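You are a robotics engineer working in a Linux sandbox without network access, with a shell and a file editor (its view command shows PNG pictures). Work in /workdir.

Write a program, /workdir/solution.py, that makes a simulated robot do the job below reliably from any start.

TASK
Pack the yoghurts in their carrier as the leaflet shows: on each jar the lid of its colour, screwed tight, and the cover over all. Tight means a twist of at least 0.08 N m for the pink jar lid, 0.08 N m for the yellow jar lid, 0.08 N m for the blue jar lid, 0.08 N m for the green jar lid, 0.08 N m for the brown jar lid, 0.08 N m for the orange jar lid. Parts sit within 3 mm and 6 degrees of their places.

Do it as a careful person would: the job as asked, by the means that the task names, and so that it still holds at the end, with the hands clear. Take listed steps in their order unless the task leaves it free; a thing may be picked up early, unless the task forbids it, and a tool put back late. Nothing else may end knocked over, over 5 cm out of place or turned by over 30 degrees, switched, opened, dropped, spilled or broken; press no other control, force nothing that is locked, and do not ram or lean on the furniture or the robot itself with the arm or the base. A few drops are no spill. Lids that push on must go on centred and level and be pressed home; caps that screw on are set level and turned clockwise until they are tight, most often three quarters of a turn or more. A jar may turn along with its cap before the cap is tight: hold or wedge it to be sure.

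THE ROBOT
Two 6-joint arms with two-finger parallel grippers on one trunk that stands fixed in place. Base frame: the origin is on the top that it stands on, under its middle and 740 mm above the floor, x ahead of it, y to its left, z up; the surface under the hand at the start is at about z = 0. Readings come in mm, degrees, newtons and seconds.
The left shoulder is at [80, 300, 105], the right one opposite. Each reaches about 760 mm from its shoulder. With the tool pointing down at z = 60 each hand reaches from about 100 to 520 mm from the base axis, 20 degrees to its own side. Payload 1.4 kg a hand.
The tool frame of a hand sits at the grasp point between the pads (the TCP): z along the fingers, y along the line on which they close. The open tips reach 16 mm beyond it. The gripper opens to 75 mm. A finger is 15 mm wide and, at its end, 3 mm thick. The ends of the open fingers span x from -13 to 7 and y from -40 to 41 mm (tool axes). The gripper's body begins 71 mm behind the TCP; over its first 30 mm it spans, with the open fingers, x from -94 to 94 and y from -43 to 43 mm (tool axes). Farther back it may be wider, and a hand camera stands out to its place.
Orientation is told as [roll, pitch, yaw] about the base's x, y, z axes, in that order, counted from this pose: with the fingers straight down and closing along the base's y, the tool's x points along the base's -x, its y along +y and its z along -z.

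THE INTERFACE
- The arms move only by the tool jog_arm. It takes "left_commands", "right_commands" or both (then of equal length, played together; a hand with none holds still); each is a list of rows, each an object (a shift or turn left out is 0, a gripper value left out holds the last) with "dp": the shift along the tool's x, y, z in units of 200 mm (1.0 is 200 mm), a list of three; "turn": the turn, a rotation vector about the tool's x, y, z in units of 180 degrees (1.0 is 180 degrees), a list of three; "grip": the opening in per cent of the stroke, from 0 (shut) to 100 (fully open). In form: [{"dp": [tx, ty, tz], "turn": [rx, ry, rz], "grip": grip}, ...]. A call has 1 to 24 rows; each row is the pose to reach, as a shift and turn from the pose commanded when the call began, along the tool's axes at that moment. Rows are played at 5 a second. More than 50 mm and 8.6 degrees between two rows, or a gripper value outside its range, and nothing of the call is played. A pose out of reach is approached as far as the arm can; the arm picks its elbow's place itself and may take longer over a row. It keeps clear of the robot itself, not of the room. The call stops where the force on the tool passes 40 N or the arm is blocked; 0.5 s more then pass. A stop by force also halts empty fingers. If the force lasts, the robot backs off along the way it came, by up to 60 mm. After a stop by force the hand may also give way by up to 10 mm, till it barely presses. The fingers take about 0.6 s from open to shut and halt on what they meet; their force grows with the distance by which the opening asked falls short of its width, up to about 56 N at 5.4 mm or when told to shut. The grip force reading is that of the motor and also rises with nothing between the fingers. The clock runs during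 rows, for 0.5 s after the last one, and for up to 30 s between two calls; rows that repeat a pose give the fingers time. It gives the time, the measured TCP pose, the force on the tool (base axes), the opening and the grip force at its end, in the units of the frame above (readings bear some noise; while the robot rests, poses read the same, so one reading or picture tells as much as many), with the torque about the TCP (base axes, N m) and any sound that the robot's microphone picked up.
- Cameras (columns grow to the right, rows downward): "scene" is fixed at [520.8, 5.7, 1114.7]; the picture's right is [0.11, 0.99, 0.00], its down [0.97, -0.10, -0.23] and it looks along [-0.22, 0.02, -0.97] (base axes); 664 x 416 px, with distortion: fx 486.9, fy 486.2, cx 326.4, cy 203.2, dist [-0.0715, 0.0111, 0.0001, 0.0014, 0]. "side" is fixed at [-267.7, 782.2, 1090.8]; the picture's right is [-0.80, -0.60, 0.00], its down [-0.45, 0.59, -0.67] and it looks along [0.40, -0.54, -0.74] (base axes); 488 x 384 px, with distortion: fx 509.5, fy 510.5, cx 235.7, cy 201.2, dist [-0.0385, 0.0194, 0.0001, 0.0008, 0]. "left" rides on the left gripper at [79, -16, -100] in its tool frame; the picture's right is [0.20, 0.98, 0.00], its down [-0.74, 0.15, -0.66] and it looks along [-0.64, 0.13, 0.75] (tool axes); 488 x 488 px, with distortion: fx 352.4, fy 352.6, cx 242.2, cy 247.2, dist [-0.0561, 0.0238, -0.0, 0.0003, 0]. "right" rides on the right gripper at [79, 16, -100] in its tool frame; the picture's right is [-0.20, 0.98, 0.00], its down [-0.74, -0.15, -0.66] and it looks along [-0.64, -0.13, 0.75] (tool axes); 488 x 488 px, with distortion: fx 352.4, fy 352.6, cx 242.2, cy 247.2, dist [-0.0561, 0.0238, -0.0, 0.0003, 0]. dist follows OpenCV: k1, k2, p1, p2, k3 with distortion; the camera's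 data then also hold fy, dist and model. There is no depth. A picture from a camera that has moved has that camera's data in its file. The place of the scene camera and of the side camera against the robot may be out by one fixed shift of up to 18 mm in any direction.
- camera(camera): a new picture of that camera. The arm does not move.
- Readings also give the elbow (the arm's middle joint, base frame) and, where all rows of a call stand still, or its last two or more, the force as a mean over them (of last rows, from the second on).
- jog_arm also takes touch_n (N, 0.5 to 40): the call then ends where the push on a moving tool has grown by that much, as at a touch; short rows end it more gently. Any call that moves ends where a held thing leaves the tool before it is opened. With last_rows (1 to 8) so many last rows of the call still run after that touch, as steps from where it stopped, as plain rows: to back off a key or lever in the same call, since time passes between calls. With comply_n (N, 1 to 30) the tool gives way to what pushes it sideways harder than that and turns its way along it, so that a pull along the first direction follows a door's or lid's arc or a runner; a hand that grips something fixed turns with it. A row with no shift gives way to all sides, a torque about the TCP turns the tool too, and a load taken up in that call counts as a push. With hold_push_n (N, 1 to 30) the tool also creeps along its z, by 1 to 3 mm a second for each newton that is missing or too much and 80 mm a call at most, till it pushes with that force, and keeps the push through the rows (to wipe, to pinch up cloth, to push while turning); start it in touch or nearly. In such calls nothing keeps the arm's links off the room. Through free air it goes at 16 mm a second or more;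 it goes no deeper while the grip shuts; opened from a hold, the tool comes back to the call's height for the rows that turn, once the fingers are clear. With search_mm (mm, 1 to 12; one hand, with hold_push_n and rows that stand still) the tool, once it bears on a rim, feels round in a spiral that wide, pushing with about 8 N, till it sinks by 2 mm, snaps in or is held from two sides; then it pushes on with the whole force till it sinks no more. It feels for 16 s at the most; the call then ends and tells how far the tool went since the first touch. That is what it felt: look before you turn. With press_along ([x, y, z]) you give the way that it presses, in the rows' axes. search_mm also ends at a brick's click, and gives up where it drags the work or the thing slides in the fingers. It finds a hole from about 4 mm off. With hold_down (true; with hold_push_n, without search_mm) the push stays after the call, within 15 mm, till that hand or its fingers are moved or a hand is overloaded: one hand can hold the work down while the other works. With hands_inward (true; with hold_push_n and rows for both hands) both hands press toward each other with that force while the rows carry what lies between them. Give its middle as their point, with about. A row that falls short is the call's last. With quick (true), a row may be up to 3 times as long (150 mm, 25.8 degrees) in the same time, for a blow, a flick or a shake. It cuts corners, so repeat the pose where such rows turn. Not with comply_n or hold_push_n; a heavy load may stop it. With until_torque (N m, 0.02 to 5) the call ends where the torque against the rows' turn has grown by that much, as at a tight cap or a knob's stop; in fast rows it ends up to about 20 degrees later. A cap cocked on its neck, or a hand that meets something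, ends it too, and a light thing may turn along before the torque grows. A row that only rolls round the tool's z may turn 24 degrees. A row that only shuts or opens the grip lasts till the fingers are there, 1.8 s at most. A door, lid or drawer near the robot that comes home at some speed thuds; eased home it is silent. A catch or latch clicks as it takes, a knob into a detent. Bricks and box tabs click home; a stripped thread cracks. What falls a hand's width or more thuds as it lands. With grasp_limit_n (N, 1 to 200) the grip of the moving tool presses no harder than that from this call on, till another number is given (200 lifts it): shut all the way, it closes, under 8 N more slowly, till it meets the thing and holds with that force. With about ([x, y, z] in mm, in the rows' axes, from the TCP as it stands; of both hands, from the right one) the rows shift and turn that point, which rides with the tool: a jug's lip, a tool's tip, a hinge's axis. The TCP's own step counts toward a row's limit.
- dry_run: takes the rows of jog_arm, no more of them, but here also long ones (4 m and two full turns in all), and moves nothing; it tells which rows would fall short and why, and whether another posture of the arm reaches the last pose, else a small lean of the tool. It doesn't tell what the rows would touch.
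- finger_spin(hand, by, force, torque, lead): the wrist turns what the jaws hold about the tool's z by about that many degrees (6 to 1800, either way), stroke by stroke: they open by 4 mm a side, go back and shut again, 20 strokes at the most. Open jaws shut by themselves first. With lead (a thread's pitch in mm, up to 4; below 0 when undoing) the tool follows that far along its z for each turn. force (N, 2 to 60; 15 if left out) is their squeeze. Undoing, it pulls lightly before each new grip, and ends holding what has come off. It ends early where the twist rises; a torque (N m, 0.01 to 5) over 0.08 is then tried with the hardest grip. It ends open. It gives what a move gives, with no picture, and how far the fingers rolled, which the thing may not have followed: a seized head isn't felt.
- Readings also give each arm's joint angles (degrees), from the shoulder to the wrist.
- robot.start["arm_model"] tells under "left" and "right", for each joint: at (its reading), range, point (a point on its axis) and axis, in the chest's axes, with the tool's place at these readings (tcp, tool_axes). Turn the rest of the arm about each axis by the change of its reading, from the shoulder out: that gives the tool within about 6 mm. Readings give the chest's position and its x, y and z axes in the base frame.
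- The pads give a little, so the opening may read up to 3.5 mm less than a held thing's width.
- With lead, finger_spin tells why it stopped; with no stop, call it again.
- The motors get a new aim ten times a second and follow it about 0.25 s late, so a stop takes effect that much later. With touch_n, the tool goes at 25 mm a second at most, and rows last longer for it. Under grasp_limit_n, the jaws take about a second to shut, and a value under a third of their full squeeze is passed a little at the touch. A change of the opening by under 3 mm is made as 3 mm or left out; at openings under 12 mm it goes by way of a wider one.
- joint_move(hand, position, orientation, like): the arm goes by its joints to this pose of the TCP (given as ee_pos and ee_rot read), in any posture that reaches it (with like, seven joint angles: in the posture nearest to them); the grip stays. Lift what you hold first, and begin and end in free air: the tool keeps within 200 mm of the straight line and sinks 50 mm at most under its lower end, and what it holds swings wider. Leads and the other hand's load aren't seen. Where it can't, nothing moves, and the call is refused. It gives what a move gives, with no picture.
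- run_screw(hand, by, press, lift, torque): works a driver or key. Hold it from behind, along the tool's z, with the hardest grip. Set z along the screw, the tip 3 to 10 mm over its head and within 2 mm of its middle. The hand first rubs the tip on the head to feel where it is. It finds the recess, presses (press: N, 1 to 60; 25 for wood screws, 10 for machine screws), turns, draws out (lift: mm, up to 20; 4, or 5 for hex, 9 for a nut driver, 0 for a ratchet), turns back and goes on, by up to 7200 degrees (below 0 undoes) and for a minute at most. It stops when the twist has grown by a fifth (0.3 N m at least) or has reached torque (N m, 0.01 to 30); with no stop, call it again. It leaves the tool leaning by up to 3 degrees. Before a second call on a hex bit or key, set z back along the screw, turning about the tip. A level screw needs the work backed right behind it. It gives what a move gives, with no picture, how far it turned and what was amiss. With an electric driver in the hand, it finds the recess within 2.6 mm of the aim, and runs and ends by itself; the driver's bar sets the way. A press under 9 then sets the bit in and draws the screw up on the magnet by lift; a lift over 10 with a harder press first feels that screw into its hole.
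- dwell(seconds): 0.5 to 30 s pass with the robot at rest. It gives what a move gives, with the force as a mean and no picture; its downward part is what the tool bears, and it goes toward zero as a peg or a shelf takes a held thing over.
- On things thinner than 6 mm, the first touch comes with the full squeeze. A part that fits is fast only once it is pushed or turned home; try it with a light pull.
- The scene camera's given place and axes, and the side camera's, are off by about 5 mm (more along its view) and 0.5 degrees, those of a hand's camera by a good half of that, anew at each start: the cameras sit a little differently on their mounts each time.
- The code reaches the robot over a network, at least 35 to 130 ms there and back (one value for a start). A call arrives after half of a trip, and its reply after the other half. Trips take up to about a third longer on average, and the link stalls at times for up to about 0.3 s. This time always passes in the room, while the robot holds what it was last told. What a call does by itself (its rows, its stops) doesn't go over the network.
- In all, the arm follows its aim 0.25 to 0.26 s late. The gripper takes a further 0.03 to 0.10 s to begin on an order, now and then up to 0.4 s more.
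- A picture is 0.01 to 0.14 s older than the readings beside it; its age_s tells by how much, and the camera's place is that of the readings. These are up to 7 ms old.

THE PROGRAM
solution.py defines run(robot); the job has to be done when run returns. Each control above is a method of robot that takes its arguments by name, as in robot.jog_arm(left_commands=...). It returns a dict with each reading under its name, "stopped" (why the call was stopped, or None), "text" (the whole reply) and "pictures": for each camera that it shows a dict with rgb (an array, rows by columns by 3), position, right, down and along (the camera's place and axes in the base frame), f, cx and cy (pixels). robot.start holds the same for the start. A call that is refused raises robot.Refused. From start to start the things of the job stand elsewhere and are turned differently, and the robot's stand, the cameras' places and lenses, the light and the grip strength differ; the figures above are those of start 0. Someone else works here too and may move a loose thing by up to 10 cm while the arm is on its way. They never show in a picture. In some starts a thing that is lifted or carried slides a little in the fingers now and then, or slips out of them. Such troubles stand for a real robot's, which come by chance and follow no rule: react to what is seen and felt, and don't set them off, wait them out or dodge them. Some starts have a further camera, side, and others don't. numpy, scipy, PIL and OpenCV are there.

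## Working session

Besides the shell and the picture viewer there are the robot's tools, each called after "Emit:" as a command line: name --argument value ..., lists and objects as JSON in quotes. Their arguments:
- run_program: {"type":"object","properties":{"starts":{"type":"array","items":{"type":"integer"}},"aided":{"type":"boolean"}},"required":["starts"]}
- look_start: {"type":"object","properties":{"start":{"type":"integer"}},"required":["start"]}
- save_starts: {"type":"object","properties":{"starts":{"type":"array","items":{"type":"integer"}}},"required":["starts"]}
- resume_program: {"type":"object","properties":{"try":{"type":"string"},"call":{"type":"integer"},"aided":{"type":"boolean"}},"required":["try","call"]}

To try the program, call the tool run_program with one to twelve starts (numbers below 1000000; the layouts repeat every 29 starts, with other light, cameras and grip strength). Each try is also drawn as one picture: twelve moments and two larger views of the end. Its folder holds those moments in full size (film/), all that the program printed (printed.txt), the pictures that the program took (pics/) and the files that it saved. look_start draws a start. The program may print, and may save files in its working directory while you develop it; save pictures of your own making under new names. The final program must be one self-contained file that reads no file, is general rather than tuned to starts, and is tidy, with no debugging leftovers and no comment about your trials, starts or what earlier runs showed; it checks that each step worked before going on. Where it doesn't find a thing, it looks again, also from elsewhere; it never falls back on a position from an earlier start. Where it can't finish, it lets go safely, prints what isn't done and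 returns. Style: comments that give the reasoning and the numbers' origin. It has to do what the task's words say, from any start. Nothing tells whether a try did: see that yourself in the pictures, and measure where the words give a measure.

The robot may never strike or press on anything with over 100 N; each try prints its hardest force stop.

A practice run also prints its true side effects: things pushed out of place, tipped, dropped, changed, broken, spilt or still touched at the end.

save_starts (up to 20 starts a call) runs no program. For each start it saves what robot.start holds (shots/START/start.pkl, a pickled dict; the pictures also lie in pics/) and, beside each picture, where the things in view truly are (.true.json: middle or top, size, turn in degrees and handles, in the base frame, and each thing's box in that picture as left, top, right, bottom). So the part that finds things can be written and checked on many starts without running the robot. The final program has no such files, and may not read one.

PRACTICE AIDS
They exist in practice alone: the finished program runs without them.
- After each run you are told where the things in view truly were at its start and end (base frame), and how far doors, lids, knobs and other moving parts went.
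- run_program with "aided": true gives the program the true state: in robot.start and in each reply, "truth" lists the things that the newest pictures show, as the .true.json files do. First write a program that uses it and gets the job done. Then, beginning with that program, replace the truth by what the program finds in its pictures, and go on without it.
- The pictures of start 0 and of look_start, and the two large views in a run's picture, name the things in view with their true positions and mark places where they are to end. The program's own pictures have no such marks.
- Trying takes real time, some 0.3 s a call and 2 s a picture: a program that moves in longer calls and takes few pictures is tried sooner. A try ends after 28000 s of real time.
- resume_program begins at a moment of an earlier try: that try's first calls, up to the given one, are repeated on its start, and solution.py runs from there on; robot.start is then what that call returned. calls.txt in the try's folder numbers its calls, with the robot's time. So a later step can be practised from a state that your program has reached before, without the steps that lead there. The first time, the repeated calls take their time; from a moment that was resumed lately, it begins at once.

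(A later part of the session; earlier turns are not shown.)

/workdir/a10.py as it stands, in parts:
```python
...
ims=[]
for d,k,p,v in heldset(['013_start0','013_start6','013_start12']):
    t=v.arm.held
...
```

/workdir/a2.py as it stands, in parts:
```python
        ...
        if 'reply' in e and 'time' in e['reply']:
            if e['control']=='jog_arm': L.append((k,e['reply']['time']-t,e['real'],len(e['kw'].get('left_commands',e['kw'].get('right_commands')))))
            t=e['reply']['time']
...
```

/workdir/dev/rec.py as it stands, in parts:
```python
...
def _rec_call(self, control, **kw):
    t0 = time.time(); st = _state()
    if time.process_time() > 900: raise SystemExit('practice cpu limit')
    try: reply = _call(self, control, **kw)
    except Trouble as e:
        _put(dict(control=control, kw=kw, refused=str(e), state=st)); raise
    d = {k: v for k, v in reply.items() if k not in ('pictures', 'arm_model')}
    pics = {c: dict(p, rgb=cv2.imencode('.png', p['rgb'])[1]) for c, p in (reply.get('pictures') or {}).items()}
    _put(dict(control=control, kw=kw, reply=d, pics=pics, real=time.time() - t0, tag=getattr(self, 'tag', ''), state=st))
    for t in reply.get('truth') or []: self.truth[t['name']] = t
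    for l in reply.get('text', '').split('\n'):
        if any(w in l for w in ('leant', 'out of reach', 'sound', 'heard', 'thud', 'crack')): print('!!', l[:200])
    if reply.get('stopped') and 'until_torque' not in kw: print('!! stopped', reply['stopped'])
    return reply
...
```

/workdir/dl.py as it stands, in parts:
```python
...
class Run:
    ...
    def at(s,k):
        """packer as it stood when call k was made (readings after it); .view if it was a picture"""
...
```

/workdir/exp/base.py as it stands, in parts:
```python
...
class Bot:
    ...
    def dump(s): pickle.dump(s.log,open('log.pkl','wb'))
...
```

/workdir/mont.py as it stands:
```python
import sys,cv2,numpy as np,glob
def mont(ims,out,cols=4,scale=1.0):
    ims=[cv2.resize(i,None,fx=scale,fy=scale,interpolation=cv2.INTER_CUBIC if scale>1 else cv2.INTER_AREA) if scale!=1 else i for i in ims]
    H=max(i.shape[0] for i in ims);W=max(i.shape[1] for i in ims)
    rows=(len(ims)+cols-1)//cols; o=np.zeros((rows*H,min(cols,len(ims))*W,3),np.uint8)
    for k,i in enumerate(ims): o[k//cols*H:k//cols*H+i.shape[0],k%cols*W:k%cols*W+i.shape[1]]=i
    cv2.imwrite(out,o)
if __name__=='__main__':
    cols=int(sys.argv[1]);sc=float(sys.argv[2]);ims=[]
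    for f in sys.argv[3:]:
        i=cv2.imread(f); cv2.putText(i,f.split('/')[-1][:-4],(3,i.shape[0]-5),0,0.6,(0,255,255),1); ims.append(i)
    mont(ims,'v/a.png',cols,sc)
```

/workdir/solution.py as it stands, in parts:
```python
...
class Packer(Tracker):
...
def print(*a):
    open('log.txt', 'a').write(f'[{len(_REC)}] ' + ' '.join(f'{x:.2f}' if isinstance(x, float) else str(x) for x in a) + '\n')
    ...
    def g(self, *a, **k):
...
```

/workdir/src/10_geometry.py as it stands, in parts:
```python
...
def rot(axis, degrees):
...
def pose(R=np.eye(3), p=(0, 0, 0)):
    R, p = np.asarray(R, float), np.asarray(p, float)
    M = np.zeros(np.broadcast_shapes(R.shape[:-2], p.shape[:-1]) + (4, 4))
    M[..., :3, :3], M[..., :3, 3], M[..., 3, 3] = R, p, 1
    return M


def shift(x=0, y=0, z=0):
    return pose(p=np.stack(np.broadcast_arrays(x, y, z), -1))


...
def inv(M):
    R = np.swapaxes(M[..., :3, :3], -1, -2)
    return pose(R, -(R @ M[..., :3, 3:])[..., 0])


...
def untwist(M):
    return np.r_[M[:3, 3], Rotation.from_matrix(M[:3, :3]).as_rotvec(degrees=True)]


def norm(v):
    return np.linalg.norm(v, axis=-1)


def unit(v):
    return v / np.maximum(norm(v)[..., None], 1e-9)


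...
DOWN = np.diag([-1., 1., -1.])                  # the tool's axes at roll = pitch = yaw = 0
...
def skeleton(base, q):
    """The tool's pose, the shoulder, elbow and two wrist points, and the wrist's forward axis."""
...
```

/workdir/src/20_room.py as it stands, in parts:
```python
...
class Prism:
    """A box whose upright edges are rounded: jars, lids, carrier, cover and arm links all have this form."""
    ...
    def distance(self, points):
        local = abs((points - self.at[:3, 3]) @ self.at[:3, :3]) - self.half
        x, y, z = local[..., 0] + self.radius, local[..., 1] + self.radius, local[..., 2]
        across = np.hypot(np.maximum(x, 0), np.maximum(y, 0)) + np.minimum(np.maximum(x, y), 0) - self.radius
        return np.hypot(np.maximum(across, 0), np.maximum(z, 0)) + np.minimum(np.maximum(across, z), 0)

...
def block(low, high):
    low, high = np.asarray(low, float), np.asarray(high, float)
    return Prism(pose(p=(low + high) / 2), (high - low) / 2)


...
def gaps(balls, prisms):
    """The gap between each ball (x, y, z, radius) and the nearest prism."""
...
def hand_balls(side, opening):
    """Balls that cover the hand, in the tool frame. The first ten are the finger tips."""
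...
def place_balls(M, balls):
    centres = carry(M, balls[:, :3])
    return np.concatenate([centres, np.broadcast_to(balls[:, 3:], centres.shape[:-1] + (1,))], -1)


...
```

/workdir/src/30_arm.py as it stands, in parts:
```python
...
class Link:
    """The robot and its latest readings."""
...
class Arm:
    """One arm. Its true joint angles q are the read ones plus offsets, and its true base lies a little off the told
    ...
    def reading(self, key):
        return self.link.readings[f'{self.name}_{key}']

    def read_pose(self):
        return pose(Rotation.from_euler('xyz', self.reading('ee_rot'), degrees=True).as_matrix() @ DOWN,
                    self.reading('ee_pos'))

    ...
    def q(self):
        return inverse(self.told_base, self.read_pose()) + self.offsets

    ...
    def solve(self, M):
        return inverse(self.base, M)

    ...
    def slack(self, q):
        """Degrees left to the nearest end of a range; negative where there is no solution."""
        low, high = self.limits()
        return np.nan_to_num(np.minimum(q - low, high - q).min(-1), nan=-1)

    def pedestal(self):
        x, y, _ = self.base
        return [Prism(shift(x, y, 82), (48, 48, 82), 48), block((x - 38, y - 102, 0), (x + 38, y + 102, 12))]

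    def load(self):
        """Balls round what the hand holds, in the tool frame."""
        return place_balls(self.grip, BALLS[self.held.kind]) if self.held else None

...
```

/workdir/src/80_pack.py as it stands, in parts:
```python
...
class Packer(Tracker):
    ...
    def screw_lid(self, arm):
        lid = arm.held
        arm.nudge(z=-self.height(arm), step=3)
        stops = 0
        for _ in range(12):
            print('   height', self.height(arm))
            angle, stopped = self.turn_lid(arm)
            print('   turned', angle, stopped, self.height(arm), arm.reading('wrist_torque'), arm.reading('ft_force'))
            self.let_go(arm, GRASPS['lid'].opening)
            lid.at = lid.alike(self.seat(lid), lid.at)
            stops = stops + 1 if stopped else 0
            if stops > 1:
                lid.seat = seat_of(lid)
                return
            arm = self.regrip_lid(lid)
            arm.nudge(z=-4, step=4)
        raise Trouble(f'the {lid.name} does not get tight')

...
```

```bash
cd /workdir && cat > exp/dry.py <<'E'
import pickle,time
def own_gaps(arm,q,opening):
    tool,sh,el=skeleton(arm.base,q)[:3]; P=place_balls(tool,hand_balls(arm.side,opening))
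    up=unit(el-sh)[:,None]; off=P[...,:3]-sh[:,None]; al=np.clip((off*up).sum(-1,keepdims=True),0,264)
    return np.minimum(norm(off-al*up)-P[...,3]-42,gaps(P,arm.pedestal()+[Prism(shift(0, 0, 30), (50, 50, 30), 50), block((-300, -35, 0), (35, 35, 1500))])).min(1)
def run(robot):
    link=Link(robot); arms=[Arm(link,'left'),Arm(link,'right')]; rng=np.random.default_rng(int(abs(arms[0].q[1])*100)); out=[]; t0=time.time()
    while len(out)<170 and time.time()-t0<150:
        arm=arms[len(out)%2]; a=np.radians(rng.uniform(-100,60))*arm.side; r=rng.uniform(90,190)
        p=arm.base*(1,1,0)+(r*np.cos(a),r*np.sin(a),rng.uniform(15,110))
        if rng.random()<.15: p=np.array([rng.uniform(70,150),rng.uniform(-120,120),rng.uniform(15,110)])
        M=pose(rot(2,rng.uniform(0,360))@rot(1,rng.uniform(-55,55))@rot(2,rng.choice([0,180]))@DOWN,p)
        out_dir=unit((p-arm.base)*(1,1,0)) if norm((p-arm.base)[:2])<191 else np.array([1.,0,0])
        T=np.array([pose(p=out_dir*d)@M for d in np.linspace(88,0,23)]); q=arm.solve(T)
        if (arm.slack(q)<0).any(): continue
        opening=rng.choice([50,66]); g=own_gaps(arm,q,opening)
        if g[0]<29 or g[-1]>5: continue
        rows=[dict(dp=(s[:3]/200).tolist(),turn=(s[3:]/180).tolist(),grip=opening/.75) for s in (untwist(inv(arm.aim)@t) for t in T)]
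        try: text=robot.dry_run(**{arm.name+'_commands':rows})['text']
        except robot.Refused as e: text='refused '+str(e)
        out.append((arm.name,opening,q,g,text))
    pickle.dump(out,open('dry.pkl','wb'))
    print(len(out),time.time()-t0)
    for o in out[:2]: print(o[3].round(),o[4][:500])
E
cat src/10_geometry.py src/20_room.py src/30_arm.py exp/dry.py > solution.py
```

```text
(no output)
```

Emit:
run_program --starts '[0,1]' --aided true

```text
start 0: the program ran to its end; ended at 21 s after 170 calls; force stops 0; side effects: none; picture: runs/014_start0/film.png
truly, at the start (base frame, mm): yoghurt carrier middle [362.0, 26.0, 30.0], turned -90.0 degrees; pink yoghurt jar middle [169.0, 322.0, 43.0], turned 52.0 degrees; yellow yoghurt jar middle [478.0, -174.0, 50.0], turned 127.0 degrees; blue yoghurt jar middle [310.0, 271.0, 50.0], turned 176.0 degrees; green yoghurt jar middle [499.0, -368.0, 50.0], turned -64.0 degrees; brown yoghurt jar middle [215.0, 80.0, 50.0], turned -50.0 degrees; orange yoghurt jar middle [323.0, -361.0, 50.0], turned -173.0 degrees; carrier cover middle [442.0, 298.0, 56.0], turned -90.0 degrees; pink jar lid middle [525.0, -68.0, 20.0], turned 156.0 degrees; yellow jar lid middle [209.0, -351.0, 20.0], turned -108.0 degrees; blue jar lid middle [203.0, -219.0, 20.0], turned -150.0 degrees; green jar lid middle [553.0, -279.0, 16.0], turned 76.0 degrees; brown jar lid middle [392.0, -137.0, 20.0], turned -3.0 degrees; orange jar lid middle [226.0, -66.0, 20.0], turned 117.0 degrees; yoghurt leaflet middle [682.0, 246.0, 133.0], turned -90.0 degrees; jar board middle [372.0, 26.0, 6.0], turned -90.0 degrees
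truly, at the end (base frame, mm): yoghurt carrier middle [362.0, 26.0, 30.0], turned -90.0 degrees; pink yoghurt jar middle [169.0, 322.0, 43.0], turned 52.0 degrees; yellow yoghurt jar middle [478.0, -174.0, 50.0], turned 127.0 degrees; blue yoghurt jar middle [310.0, 271.0, 50.0], turned 176.0 degrees; green yoghurt jar middle [499.0, -368.0, 50.0], turned -64.0 degrees; brown yoghurt jar middle [215.0, 80.0, 50.0], turned -50.0 degrees; orange yoghurt jar middle [323.0, -361.0, 50.0], turned -173.0 degrees; carrier cover middle [442.0, 298.0, 56.0], turned -90.0 degrees; pink jar lid middle [525.0, -68.0, 20.0], turned 156.0 degrees; yellow jar lid middle [209.0, -351.0, 20.0], turned -108.0 degrees; blue jar lid middle [203.0, -219.0, 20.0], turned -150.0 degrees; green jar lid middle [553.0, -279.0, 16.0], turned 76.0 degrees; brown jar lid middle [392.0, -137.0, 20.0], turned -3.0 degrees; orange jar lid middle [226.0, -66.0, 20.0], turned 117.0 degrees; yoghurt leaflet middle [682.0, 246.0, 133.0], turned -90.0 degrees; jar board middle [372.0, 26.0, 6.0], turned -90.0 degrees
170 57.05636525154114
[30. 30. 30. 30. 30. 30. 30. 30. 30. 30. 30. 30. 27. 25. 21. 17. 14. 10.
  6.  3. -1. -4. -8.] left hand would fall short: row 18, 19, 20, 21, 22, 23 (row 18: the arm would meet the robot's body; short by 3.0 mm and 0.0 degrees; no clear posture reaches the last pose from here; it does with the tool turned by [16.0, 25.0, -4.0] degrees about the base axes)
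[30. 30. 30. 30. 30. 30. 30. 30. 30. 30. 30. 30. 29. 26. 22. 18. 15. 11.
  8.  4.  1. -3. -6.] right hand would fall short: row 17, 18, 19, 20, 21, 22, 23 (row 17: the arm would meet the robot's body; short by 4.0 mm and 0.0 degrees; no clear posture reaches the last pose from here; it does with the tool turned by [8.0, 21.0, 20.0] degrees about the base axes)

start 1: the program ran to its end; ended at 11 s after 170 calls; force stops 0; side effects: none; picture: runs/014_start1/film.png
truly, at the start (base frame, mm): yoghurt carrier middle [362.0, 26.0, 30.0], turned -90.0 degrees; pink yoghurt jar middle [234.0, 358.0, 50.0], turned 22.0 degrees; yellow yoghurt jar middle [454.0, -226.0, 50.0], turned -179.0 degrees; blue yoghurt jar middle [254.0, 263.0, 50.0], turned 124.0 degrees; green yoghurt jar middle [348.0, -172.0, 50.0], turned 8.0 degrees; brown yoghurt jar middle [158.0, 214.0, 38.0], turned 173.0 degrees; orange yoghurt jar middle [377.0, -411.0, 41.0], turned 151.0 degrees; carrier cover middle [442.0, 298.0, 56.0], turned -90.0 degrees; pink jar lid middle [555.0, 75.0, 16.0], turned 68.0 degrees; yellow jar lid middle [211.0, -310.0, 20.0], turned 30.0 degrees; blue jar lid middle [220.0, -54.0, 20.0], turned 109.0 degrees; green jar lid middle [556.0, -159.0, 16.0], turned -72.0 degrees; brown jar lid middle [549.0, -271.0, 18.0], turned 56.0 degrees; orange jar lid middle [187.0, -137.0, 15.0], turned -154.0 degrees; jar board middle [372.0, 26.0, 6.0], turned -90.0 degrees; yoghurt leaflet middle [715.0, 245.0, 133.0], turned -90.0 degrees
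truly, at the end (base frame, mm): yoghurt carrier middle [362.0, 26.0, 30.0], turned -90.0 degrees; pink yoghurt jar middle [234.0, 358.0, 50.0], turned 22.0 degrees; yellow yoghurt jar middle [454.0, -226.0, 50.0], turned -179.0 degrees; blue yoghurt jar middle [254.0, 263.0, 50.0], turned 124.0 degrees; green yoghurt jar middle [348.0, -172.0, 50.0], turned 8.0 degrees; brown yoghurt jar middle [158.0, 214.0, 38.0], turned 173.0 degrees; orange yoghurt jar middle [377.0, -411.0, 41.0], turned 151.0 degrees; carrier cover middle [442.0, 298.0, 56.0], turned -90.0 degrees; pink jar lid middle [555.0, 75.0, 16.0], turned 68.0 degrees; yellow jar lid middle [211.0, -310.0, 20.0], turned 30.0 degrees; blue jar lid middle [220.0, -54.0, 20.0], turned 109.0 degrees; green jar lid middle [556.0, -159.0, 16.0], turned -72.0 degrees; brown jar lid middle [549.0, -271.0, 18.0], turned 56.0 degrees; orange jar lid middle [187.0, -137.0, 15.0], turned -154.0 degrees; jar board middle [372.0, 26.0, 6.0], turned -90.0 degrees; yoghurt leaflet middle [715.0, 245.0, 133.0], turned -90.0 degrees
170 51.57680082321167
[30. 30. 30. 30. 30. 30. 30. 30. 30. 30. 30. 30. 27. 25. 21. 17. 14. 10.
  6.  3. -1. -4. -8.] left hand would fall short: row 19, 20, 21, 22, 23 (row 19: the arm would meet the robot's body; short by 7.0 mm and 0.0 degrees; no clear posture reaches the last pose from here; it does with the tool turned by [16.0, 25.0, -4.0] degrees about the base axes)
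[30. 30. 30. 30. 30. 30. 30. 30. 30. 30. 30. 30. 29. 26. 22. 18. 15. 11.
  8.  4.  1. -3. -6.] right hand would fall short: row 17, 18, 19, 20, 21, 22, 23 (row 17: the arm would meet the robot's body; short by 4.0 mm and 0.0 degrees; no clear posture reaches the last pose from here; it does with the tool turned by [8.0, 21.0, 20.0] degrees about the base axes)
```

```bash
cd /workdir && cat > a12.py <<'E'
from dl import *
import re
D=[x for d in('014_start0','014_start1') for x in pickle.load(open(f'runs/{d}/dry.pkl','rb'))]
rows=[]
print(collections.Counter(re.sub(r'[\d\.,-]+ ?','',x[4])[:110] for x in D).most_common(8))
for name,op,q,g,text in D:
    side=1 if name=='left' else -1; base=np.array([60.,300*side,105])
    m=re.search(r"\(row (\d+): the arm would meet the robot's body; short by ([\d.]+)",text)
    if not m and 'fall short' in text: continue
    k=(int(m[1])-1-min(float(m[2]),6)/4) if m else 22
    if k<1: continue
    qq=np.array([np.interp(k,np.arange(23),j) for j in q.T]); tool,sh,el=skeleton(base,qq)[:3]; B=hand_balls(side,op); P=place_balls(tool,B)
    up=unit(el-sh); off=P[:,:3]-sh; al=np.clip(off@up,0,264); own=norm(off-al[:,None]*up)-P[:,3]-42
    x,y,_=base; parts=[own]+[pr.distance(P[:,:3])-P[:,3] for pr in(Prism(shift(x,y,82),(48,48,82),48),block((x-38,y-102,0),(x+38,y+102,12)),Prism(shift(0,0,30),(50,50,30),50),block((-300,-35,0),(35,35,1500)))]
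    parts=np.array(parts); i,j=np.unravel_index(parts.argmin(),parts.shape)
    rows.append((bool(m),i,parts.min(),*(B[j,:3]*(1,side,1)),*(P[j,:3]-base*(1,1,0))*(1,side,1),qq[1],qq[2],op))
rows=np.array(rows); pickle.dump(rows,open('dryrows.pkl','wb'))
for i in range(5):
    for hit in 1,0:
        r=rows[(rows[:,1]==i)&(rows[:,0]==hit)]
        if len(r): print('part',i,'hit',hit,len(r),np.percentile(r[:,2],[0,10,25,50,75,90,100]))
r=rows[rows[:,0]==1]; print(r[np.argsort(-r[:,2])[:40]].round())
E
python3 a12.py
```

```text
[("right hand would fall short: row (row : the arm would meet the robot's body; short by mm and degrees; no clear", 125), ("left hand would fall short: row (row : the arm would meet the robot's body; short by mm and degrees; no clear ", 124), ('every row is in reach', 85), ('right hand would fall short: row (row : joint at its end (is at the shoulder); short by mm and degrees; no cle', 4), ('left hand would fall short: row (row : joint at its end (is at the shoulder); short by mm and degrees; no clea', 2)]
part 0 hit 1 170 [-18.49  -8.5    0.8   15.1   18.17  21.76  48.38]
part 0 hit 0 38 [-18.65  -9.47  -6.86  -3.43   0.2    0.77   4.42]
part 1 hit 1 16 [-16.63  -9.23  -1.72   2.59   7.79  17.95  19.67]
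part 1 hit 0 18 [-6.77 -5.92 -5.21 -1.81  1.79  4.29  4.55]
part 2 hit 1 38 [-0.66  7.89 12.45 17.26 24.6  32.06 42.3 ]
part 2 hit 0 2 [4.45 4.45 4.45 4.45 4.45 4.45 4.45]
part 3 hit 1 8 [-0.35 -0.35  2.6   9.24 15.49 17.32 17.32]
part 4 hit 1 13 [-29.49 -29.41 -28.07  -9.53  -8.61  10.68  11.8 ]
part 4 hit 0 27 [-39.04 -27.65 -23.2   -5.64  -0.62   1.8    3.41]
[[   1.    0.   48.  -25.   37.  -53.   83.   85.  100.   -3.  140.   50.]
 [   1.    0.   48.  -25.   37.  -53.   83.   85.  100.   -3.  140.   50.]
 [   1.    2.   42.  -81.  -30.  -83.   66. -101.   63.  -18.  152.   50.]
 [   1.    2.   42.  -81.  -30.  -83.   66. -101.   63.  -18.  152.   50.]
 [   1.    2.   37.    5.   27.   14.  -20. -130.   39.  -24.  139.   50.]
 [   1.    2.   36.    5.   27.   14.  -20. -129.   39.  -25.  139.   50.]
 [   1.    2.   30.    0.   32.  -19.   36. -133.   32.  -38.  157.   50.]
 [   1.    2.   30.    0.   32.  -19.   36. -133.   32.  -38.  157.   50.]
 [   1.    0.   30.   -5.  -37.  -53.   15. -101.  115.  -32.  142.   50.]
 [   1.    0.   30.   -5.  -37.  -53.   15. -101.  115.  -32.  142.   50.]
 [   1.    2.   30.  -66.   45.  -53.   49.  114.   50.    3.  142.   66.]
 [   1.    2.   29.  -66.   45.  -53.   48.  114.   50.    3.  143.   66.]
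 [   1.    2.   25.    4.  -28.    6.   39. -129.   20.  -23.  144.   50.]
 [   1.    2.   25.    4.  -28.    6.   39. -129.   20.  -23.  144.   50.]
 [   1.    0.   24.  -81.  -30.  -83.  100.    7.  120.  -34.  147.   66.]
 [   1.    0.   24.   -5.  -37.  -53.   87.  -44.  105.  -33.  143.   50.]
 [   1.    0.   24.   -5.  -37.  -53.   87.  -44.  105.  -33.  143.   50.]
 [   1.    0.   23.  -81.  -30.  -83.  100.    6.  120.  -34.  147.   66.]
 [   1.    0.   23.  -66.  -37.  -53.   88.   41.  103.  -30.  144.   50.]
 [   1.    0.   23.  -66.  -37.  -53.   88.   41.  103.  -30.  144.   50.]
 [   1.    0.   23.  -66.   37.  -53.   78.  -55.   91.  -30.  146.   50.]
 [   1.    0.   23.  -66.   37.  -53.   78.  -55.   91.  -30.  146.   50.]
 [   1.    0.   23.  -66.   37.  -53.   77.  -56.   88.  -28.  147.   50.]
 [   1.    0.   23.  -66.   37.  -53.   77.  -56.   88.  -28.  147.   50.]
 [   1.    0.   22.   -5.   37.  -53.   95.    7.  101.  -24.  143.   50.]
 [   1.    0.   22.   -5.   37.  -53.   95.    7.  101.  -24.  143.   50.]
 [   1.    2.   22.   95.  -18. -113.    5. -128.   45.  -39.  158.   66.]
 [   1.    0.   22.  -45.  -37.  -53.   75.   58.  100.  -25.  144.   50.]
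 [   1.    0.   22.  -45.  -37.  -53.   75.   58.  100.  -25.  144.   50.]
 [   1.    2.   22.   95.  -18. -113.    4. -128.   45.  -40.  158.   66.]
 [   1.    0.   21.   -5.   30.  -83.   16.  -97.  108.  -38.  152.   66.]
 [   1.    0.   21.   -5.   30.  -83.   16.  -97.  108.  -38.  152.   66.]
 [   1.    0.   21.   95.  -18. -113.   48.  -75.   65.  -40.  156.   66.]
 [   1.    0.   21.   -5.  -37.  -53.   79.   48.  120.  -37.  141.   50.]
 [   1.    0.   21.  -66.  -45.  -53.   73.   52.   78.  -30.  149.   66.]
 [   1.    0.   21.  -66.  -45.  -53.   73.   52.   78.  -30.  149.   66.]
 [   1.    0.   20.   95.  -18. -113.   47.  -75.   65.  -41.  156.   66.]
 [   1.    2.   20.   -3.  -35.   14.   49. -102.   31.  -21.  141.   66.]
 [   1.    0.   20.  -45.  -37.  -53.   14.  -90.   97.  -16.  144.   50.]
 [   1.    0.   20.  -45.  -37.  -53.   14.  -90.   97.  -16.  144.   50.]]
```

```bash
cd /workdir && cat >> a12.py <<'E'
print()
grp=np.select([rows[:,3]>15,rows[:,5]>-30,rows[:,5]>-100],[3,0,1],2)
for i in range(5):
  for gi,gn in enumerate(('tips','rail','motor','cam')):
    for hit in 1,0:
        r=rows[(rows[:,1]==i)&(rows[:,0]==hit)&(grp==gi)]
        if len(r): print('part',i,gn,'hit',hit,len(r)//2,np.percentile(r[:,2],[0,10,50,90,100]).round(),'z',np.percentile(r[:,8],[0,50,100]).round())
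E
python3 a12.py | tail -28
```

```text
 [   1.    0.   21.   -5.   30.  -83.   16.  -97.  108.  -38.  152.   66.]
 [   1.    0.   21.   95.  -18. -113.   48.  -75.   65.  -40.  156.   66.]
 [   1.    0.   21.   -5.  -37.  -53.   79.   48.  120.  -37.  141.   50.]
 [   1.    0.   21.  -66.  -45.  -53.   73.   52.   78.  -30.  149.   66.]
 [   1.    0.   21.  -66.  -45.  -53.   73.   52.   78.  -30.  149.   66.]
 [   1.    0.   20.   95.  -18. -113.   47.  -75.   65.  -41.  156.   66.]
 [   1.    2.   20.   -3.  -35.   14.   49. -102.   31.  -21.  141.   66.]
 [   1.    0.   20.  -45.  -37.  -53.   14.  -90.   97.  -16.  144.   50.]
 [   1.    0.   20.  -45.  -37.  -53.   14.  -90.   97.  -16.  144.   50.]]

part 0 tips hit 1 1 [9. 9. 9. 9. 9.] z [109. 109. 109.]
part 0 rail hit 1 56 [ 1. 10. 17. 23. 48.] z [ 77. 106. 135.]
part 0 cam hit 1 28 [-18. -15.  -5.  10.  21.] z [ 65. 138. 213.]
part 0 cam hit 0 19 [-19.  -9.  -3.   1.   4.] z [110. 179. 221.]
part 1 rail hit 1 3 [ 3.  3. 16. 20. 20.] z [ 20.  66. 148.]
part 1 cam hit 1 5 [-17. -16.  -1.   5.   5.] z [ 48.  63. 182.]
part 1 cam hit 0 9 [-7. -6. -2.  4.  5.] z [128. 160. 175.]
part 2 tips hit 1 9 [10. 11. 17. 32. 37.] z [12. 23. 39.]
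part 2 tips hit 0 1 [4. 4. 4. 4. 4.] z [12. 12. 12.]
part 2 rail hit 1 8 [-1.  1. 16. 36. 42.] z [19. 29. 63.]
part 2 cam hit 1 2 [19. 19. 21. 22. 22.] z [45. 45. 45.]
part 3 rail hit 1 4 [-0. -0.  9. 17. 17.] z [62. 72. 81.]
part 4 rail hit 1 4 [-29. -28. -10.  12.  12.] z [ 76. 138. 182.]
part 4 rail hit 0 4 [-28. -28.   2.   2.   3.] z [ 76. 121. 173.]
part 4 motor hit 1 1 [-9. -9. -9. -9. -9.] z [196. 196. 196.]
part 4 motor hit 0 3 [-39. -39. -18.  -2.  -2.] z [227. 244. 246.]
part 4 cam hit 1 1 [-29. -29. -29. -29. -29.] z [118. 118. 118.]
part 4 cam hit 0 6 [-23. -23.  -8.  -3.  -3.] z [ 87. 143. 212.]
```

```bash
cd /workdir && grep -h "turned\|height" runs/013_start6/log.txt | cut -c1-200 | head -40; python3 - <<'E'
from dl import *
R=Run('013_start6'); n=0
for k,e in enumerate(R.rec):
    if 'until_torque' in e['kw'] and e['reply']['stopped'] and n<6:
        n+=1; p=R.at(k); a=p.arms[0] if 'left_commands' in e['kw'] else p.arms[1]; r0=a.read_pose()
        print(k,e['reply']['stopped'],e['reply']['time']-R.rec[k-1]['reply']['time'],a.reading('wrist_torque'), e['reply']['text'][-250:].replace('\n','|'))
        for j in 1,2,3:
            p=R.at(k+j); b=p.arms[p.arms[0].name!=a.name]; e2=R.rec[k+j]; print('   ',j,len(e2['kw'].get(a.name+'_commands',[])),untwist(inv(r0)@b.read_pose()),b.reading('wrist_torque'),b.width)
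E
```

```text
[900]    height 4.81
[901]    turned 126.93 None 3.17 [0.04, 0.02, 0.08] [-1.6, -0.1, 1.0]
```

```bash
cd /workdir && grep -h "turned\|height" runs/013_start0/log.txt runs/013_start12/log.txt | cut -c1-200 | head -50; python3 - <<'E'
from dl import *
R=Run('013_start12'); n=0
for k,e in enumerate(R.rec):
    if 'until_torque' in e['kw'] and e['reply']['stopped'] and n<6:
        n+=1; p=R.at(k); a=p.arms[0] if 'left_commands' in e['kw'] else p.arms[1]; r0=a.read_pose()
        print(k,e['reply']['stopped'],e['reply']['time']-R.rec[k-1]['reply']['time'],a.reading('wrist_torque'), e['reply']['text'][-250:].replace('\n','|'))
        for j in 1,2,3:
            p=R.at(k+j); b=p.arms[p.arms[0].name!=a.name]; e2=R.rec[k+j]; print('   ',j,len(e2['kw'].get(a.name+'_commands',[])),untwist(inv(r0)@b.read_pose()),b.reading('wrist_torque'),b.width)
E
```

```text
[638]    height 1.42
[639]    turned 112.12 None -0.18 [0.02, 0.0, 0.04] [2.9, -1.9, 0.3]
[882]    height 5.74
[883]    turned 112.09 None 3.41 [0.02, 0.06, 0.09] [-5.4, 3.1, -1.2]
[892]    height 1.27
[893]    turned 112.05 None 0.10 [0.0, 0.0, 0.05] [-5.7, 4.3, -1.2]
[902]    height -0.56
[903]    turned 126.84 None -2.35 [0.03, 0.04, 0.09] [-4.7, 2.8, 0.0]
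[912]    height -0.67
[913]    turned 102.84 stopped in row 15 (left hand): the torque grew by the amount asked; the commanded pose is now the measured one -1.69 [-0.02, 0.09, 0.01] [2.3, -1.8, 1.4]
[924]    height -0.41
[925]    turned 1.14 stopped in row 2 (left hand): the torque grew by the amount asked; the commanded pose is now the measured one -0.31 [-0.01, -0.02, -0.01] [-2.4, 2.0, -0.3]
[1234]    height 4.52
[1235]    turned 134.04 None 2.60 [-0.03, -0.02, 0.08] [-4.6, 2.9, 0.0]
[1244]    height 2.53
[1245]    turned 134.49 None 1.08 [0.02, 0.14, 0.1] [-0.4, 0.5, 2.1]
[1254]    height 0.89
[1255]    turned 141.78 None 0.35 [0.07, 0.09, 0.05] [2.1, -2.9, 4.4]
[1264]    height -0.84
[1265]    turned 45.58 stopped in row 7 (left hand): the torque grew by the amount asked; the commanded pose is now the measured one -1.32 [0.0, -0.01, -0.05] [-0.2, -0.2, 0.0]
[1275]    height -1.99
[1276]    turned 2.84 stopped in row 3 (left hand): the torque grew by the amount asked; the commanded pose is now the measured one -1.53 [-0.06, -0.01, -0.06] [0.8, 0.7, 0.1]
[1309]    height 2.64
[1310]    turned 104.97 None 1.09 [0.0, -0.05, 0.08] [-3.9, -6.5, -1.9]
[1352]    height 2.51
[1353]    turned 119.81 None 1.71 [-0.01, 0.01, 0.07] [-4.3, 2.6, -3.0]
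[1362]    height 1.56
[1363]    turned 126.96 None 0.27 [0.1, 0.05, 0.06] [-2.4, 2.0, 1.2]
[1372]    height -1.74
[1373]    turned 95.49 stopped in row 14 (left hand): the torque grew by the amount asked; the commanded pose is now the measured one -2.63 [0.01, 0.06, 0.01] [1.3, -0.3, 0.2]
[1384]    height 0.11
[1385]    turned 4.34 stopped in row 3 (left hand): the torque grew by the amount asked; the commanded pose is now the measured one 0.16 [-0.07, 0.03, -0.04] [-0.7, 0.8, 0.3]
[1527]    height 3.67
[1528]    turned 156.75 None 1.71 [-0.08, 0.06, 0.05] [-0.8, -3.2, 1.9]
[1537]    height 1.95
[1538]    turned 134.39 None 0.30 [-0.04, 0.02, 0.09] [1.7, 1.1, 3.5]
[1547]    height -1.18
[1548]    turned 141.90 None -2.36 [0.03, 0.05, 0.09] [-3.3, -3.5, -0.6]
[1557]    height -1.29
[1558]    turned 21.70 stopped in row 4 (right hand): the torque grew by the amount asked; the commanded pose is now the measured one -1.12 [-0.04, 0.0, -0.05] [0.3, 0.2, -0.2]
[1567]    height -1.16
[1568]    turned 3.77 stopped in row 3 (right hand): the torque grew by the amount asked; the commanded pose is now the measured one -1.00 [-0.03, -0.06, -0.1] [-2.9, -1.0, 0.6]
[1136]    height 3.35
[1137]    turned 112.27 None 1.56 [-0.06, 0.12, 0.07] [-2.0, -3.4, -0.2]
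[1146]    height -0.33
[1147]    turned 119.42 None -1.15 [0.01, -0.04, 0.08] [-4.0, -4.9, 0.3]
[1156]    height 0.76
[1157]    turned 119.41 None 0.19 [-0.03, 0.0, 0.1] [-4.8, -5.7, 0.9]
[1166]    height -3.36
[1167]    turned 53.68 stopped in row 8 (right hand): the torque grew by the amount asked; the commanded pose is now the measured one -3.41 [0.02, 0.01, -0.05] [0.2, 0.5, -0.3]
1166 stopped in row 8 (right hand): the torque grew by the amount asked; the commanded pose is now the measured one 3.799999999999727 [0.02, 0.01, -0.05]  about the tool's z of: [110.0, -120.0]|chest position: [-0.0, -0.1, 105.1]|chest axes: [[1.0, 0.0, 0.0], [0.0, 1.0, 0.0], [0.0, 0.0, 1.0]]|stopped in row 8 (right hand): the torque grew by the amount asked; the commanded pose is now the measured one
    1 2 [-0.01 -0.07  0.12  0.    0.    0.  ] [0.0, 0.0, -0.03] 47.7
    2 2 [ 0.    0.07  0.12  0.09  0.   -0.17] [0.03, -0.02, -0.06] 65.6
    3 5 [ -1.46  -0.7  -51.46   0.08   0.41  -0.32] [0.01, -0.01, -0.01] 65.6
1176 stopped in row 8 (right hand): the torque grew by the amount asked; the commanded pose is now the measured one 3.099999999999909 [0.06, -0.01, -0.06]  about the tool's z of: [120.0, -110.0]|chest position: [-0.0, -0.1, 105.1]|chest axes: [[1.0, 0.0, 0.0], [0.0, 1.0, 0.0], [0.0, 0.0, 1.0]]|stopped in row 8 (right hand): the torque grew by the amount asked; the commanded pose is now the measured one
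    1 2 [ 0.01 -0.08  0.12  0.    0.    0.  ] [0.01, 0.02, -0.01] 47.7
    2 2 [ 0.68  0.15 -0.11 -0.04  0.2   0.08] [0.01, -0.01, -0.03] 65.6
    3 5 [ -0.43  -1.17 -50.55  -0.17   0.9    0.34] [0.03, -0.06, 0.02] 65.6
```

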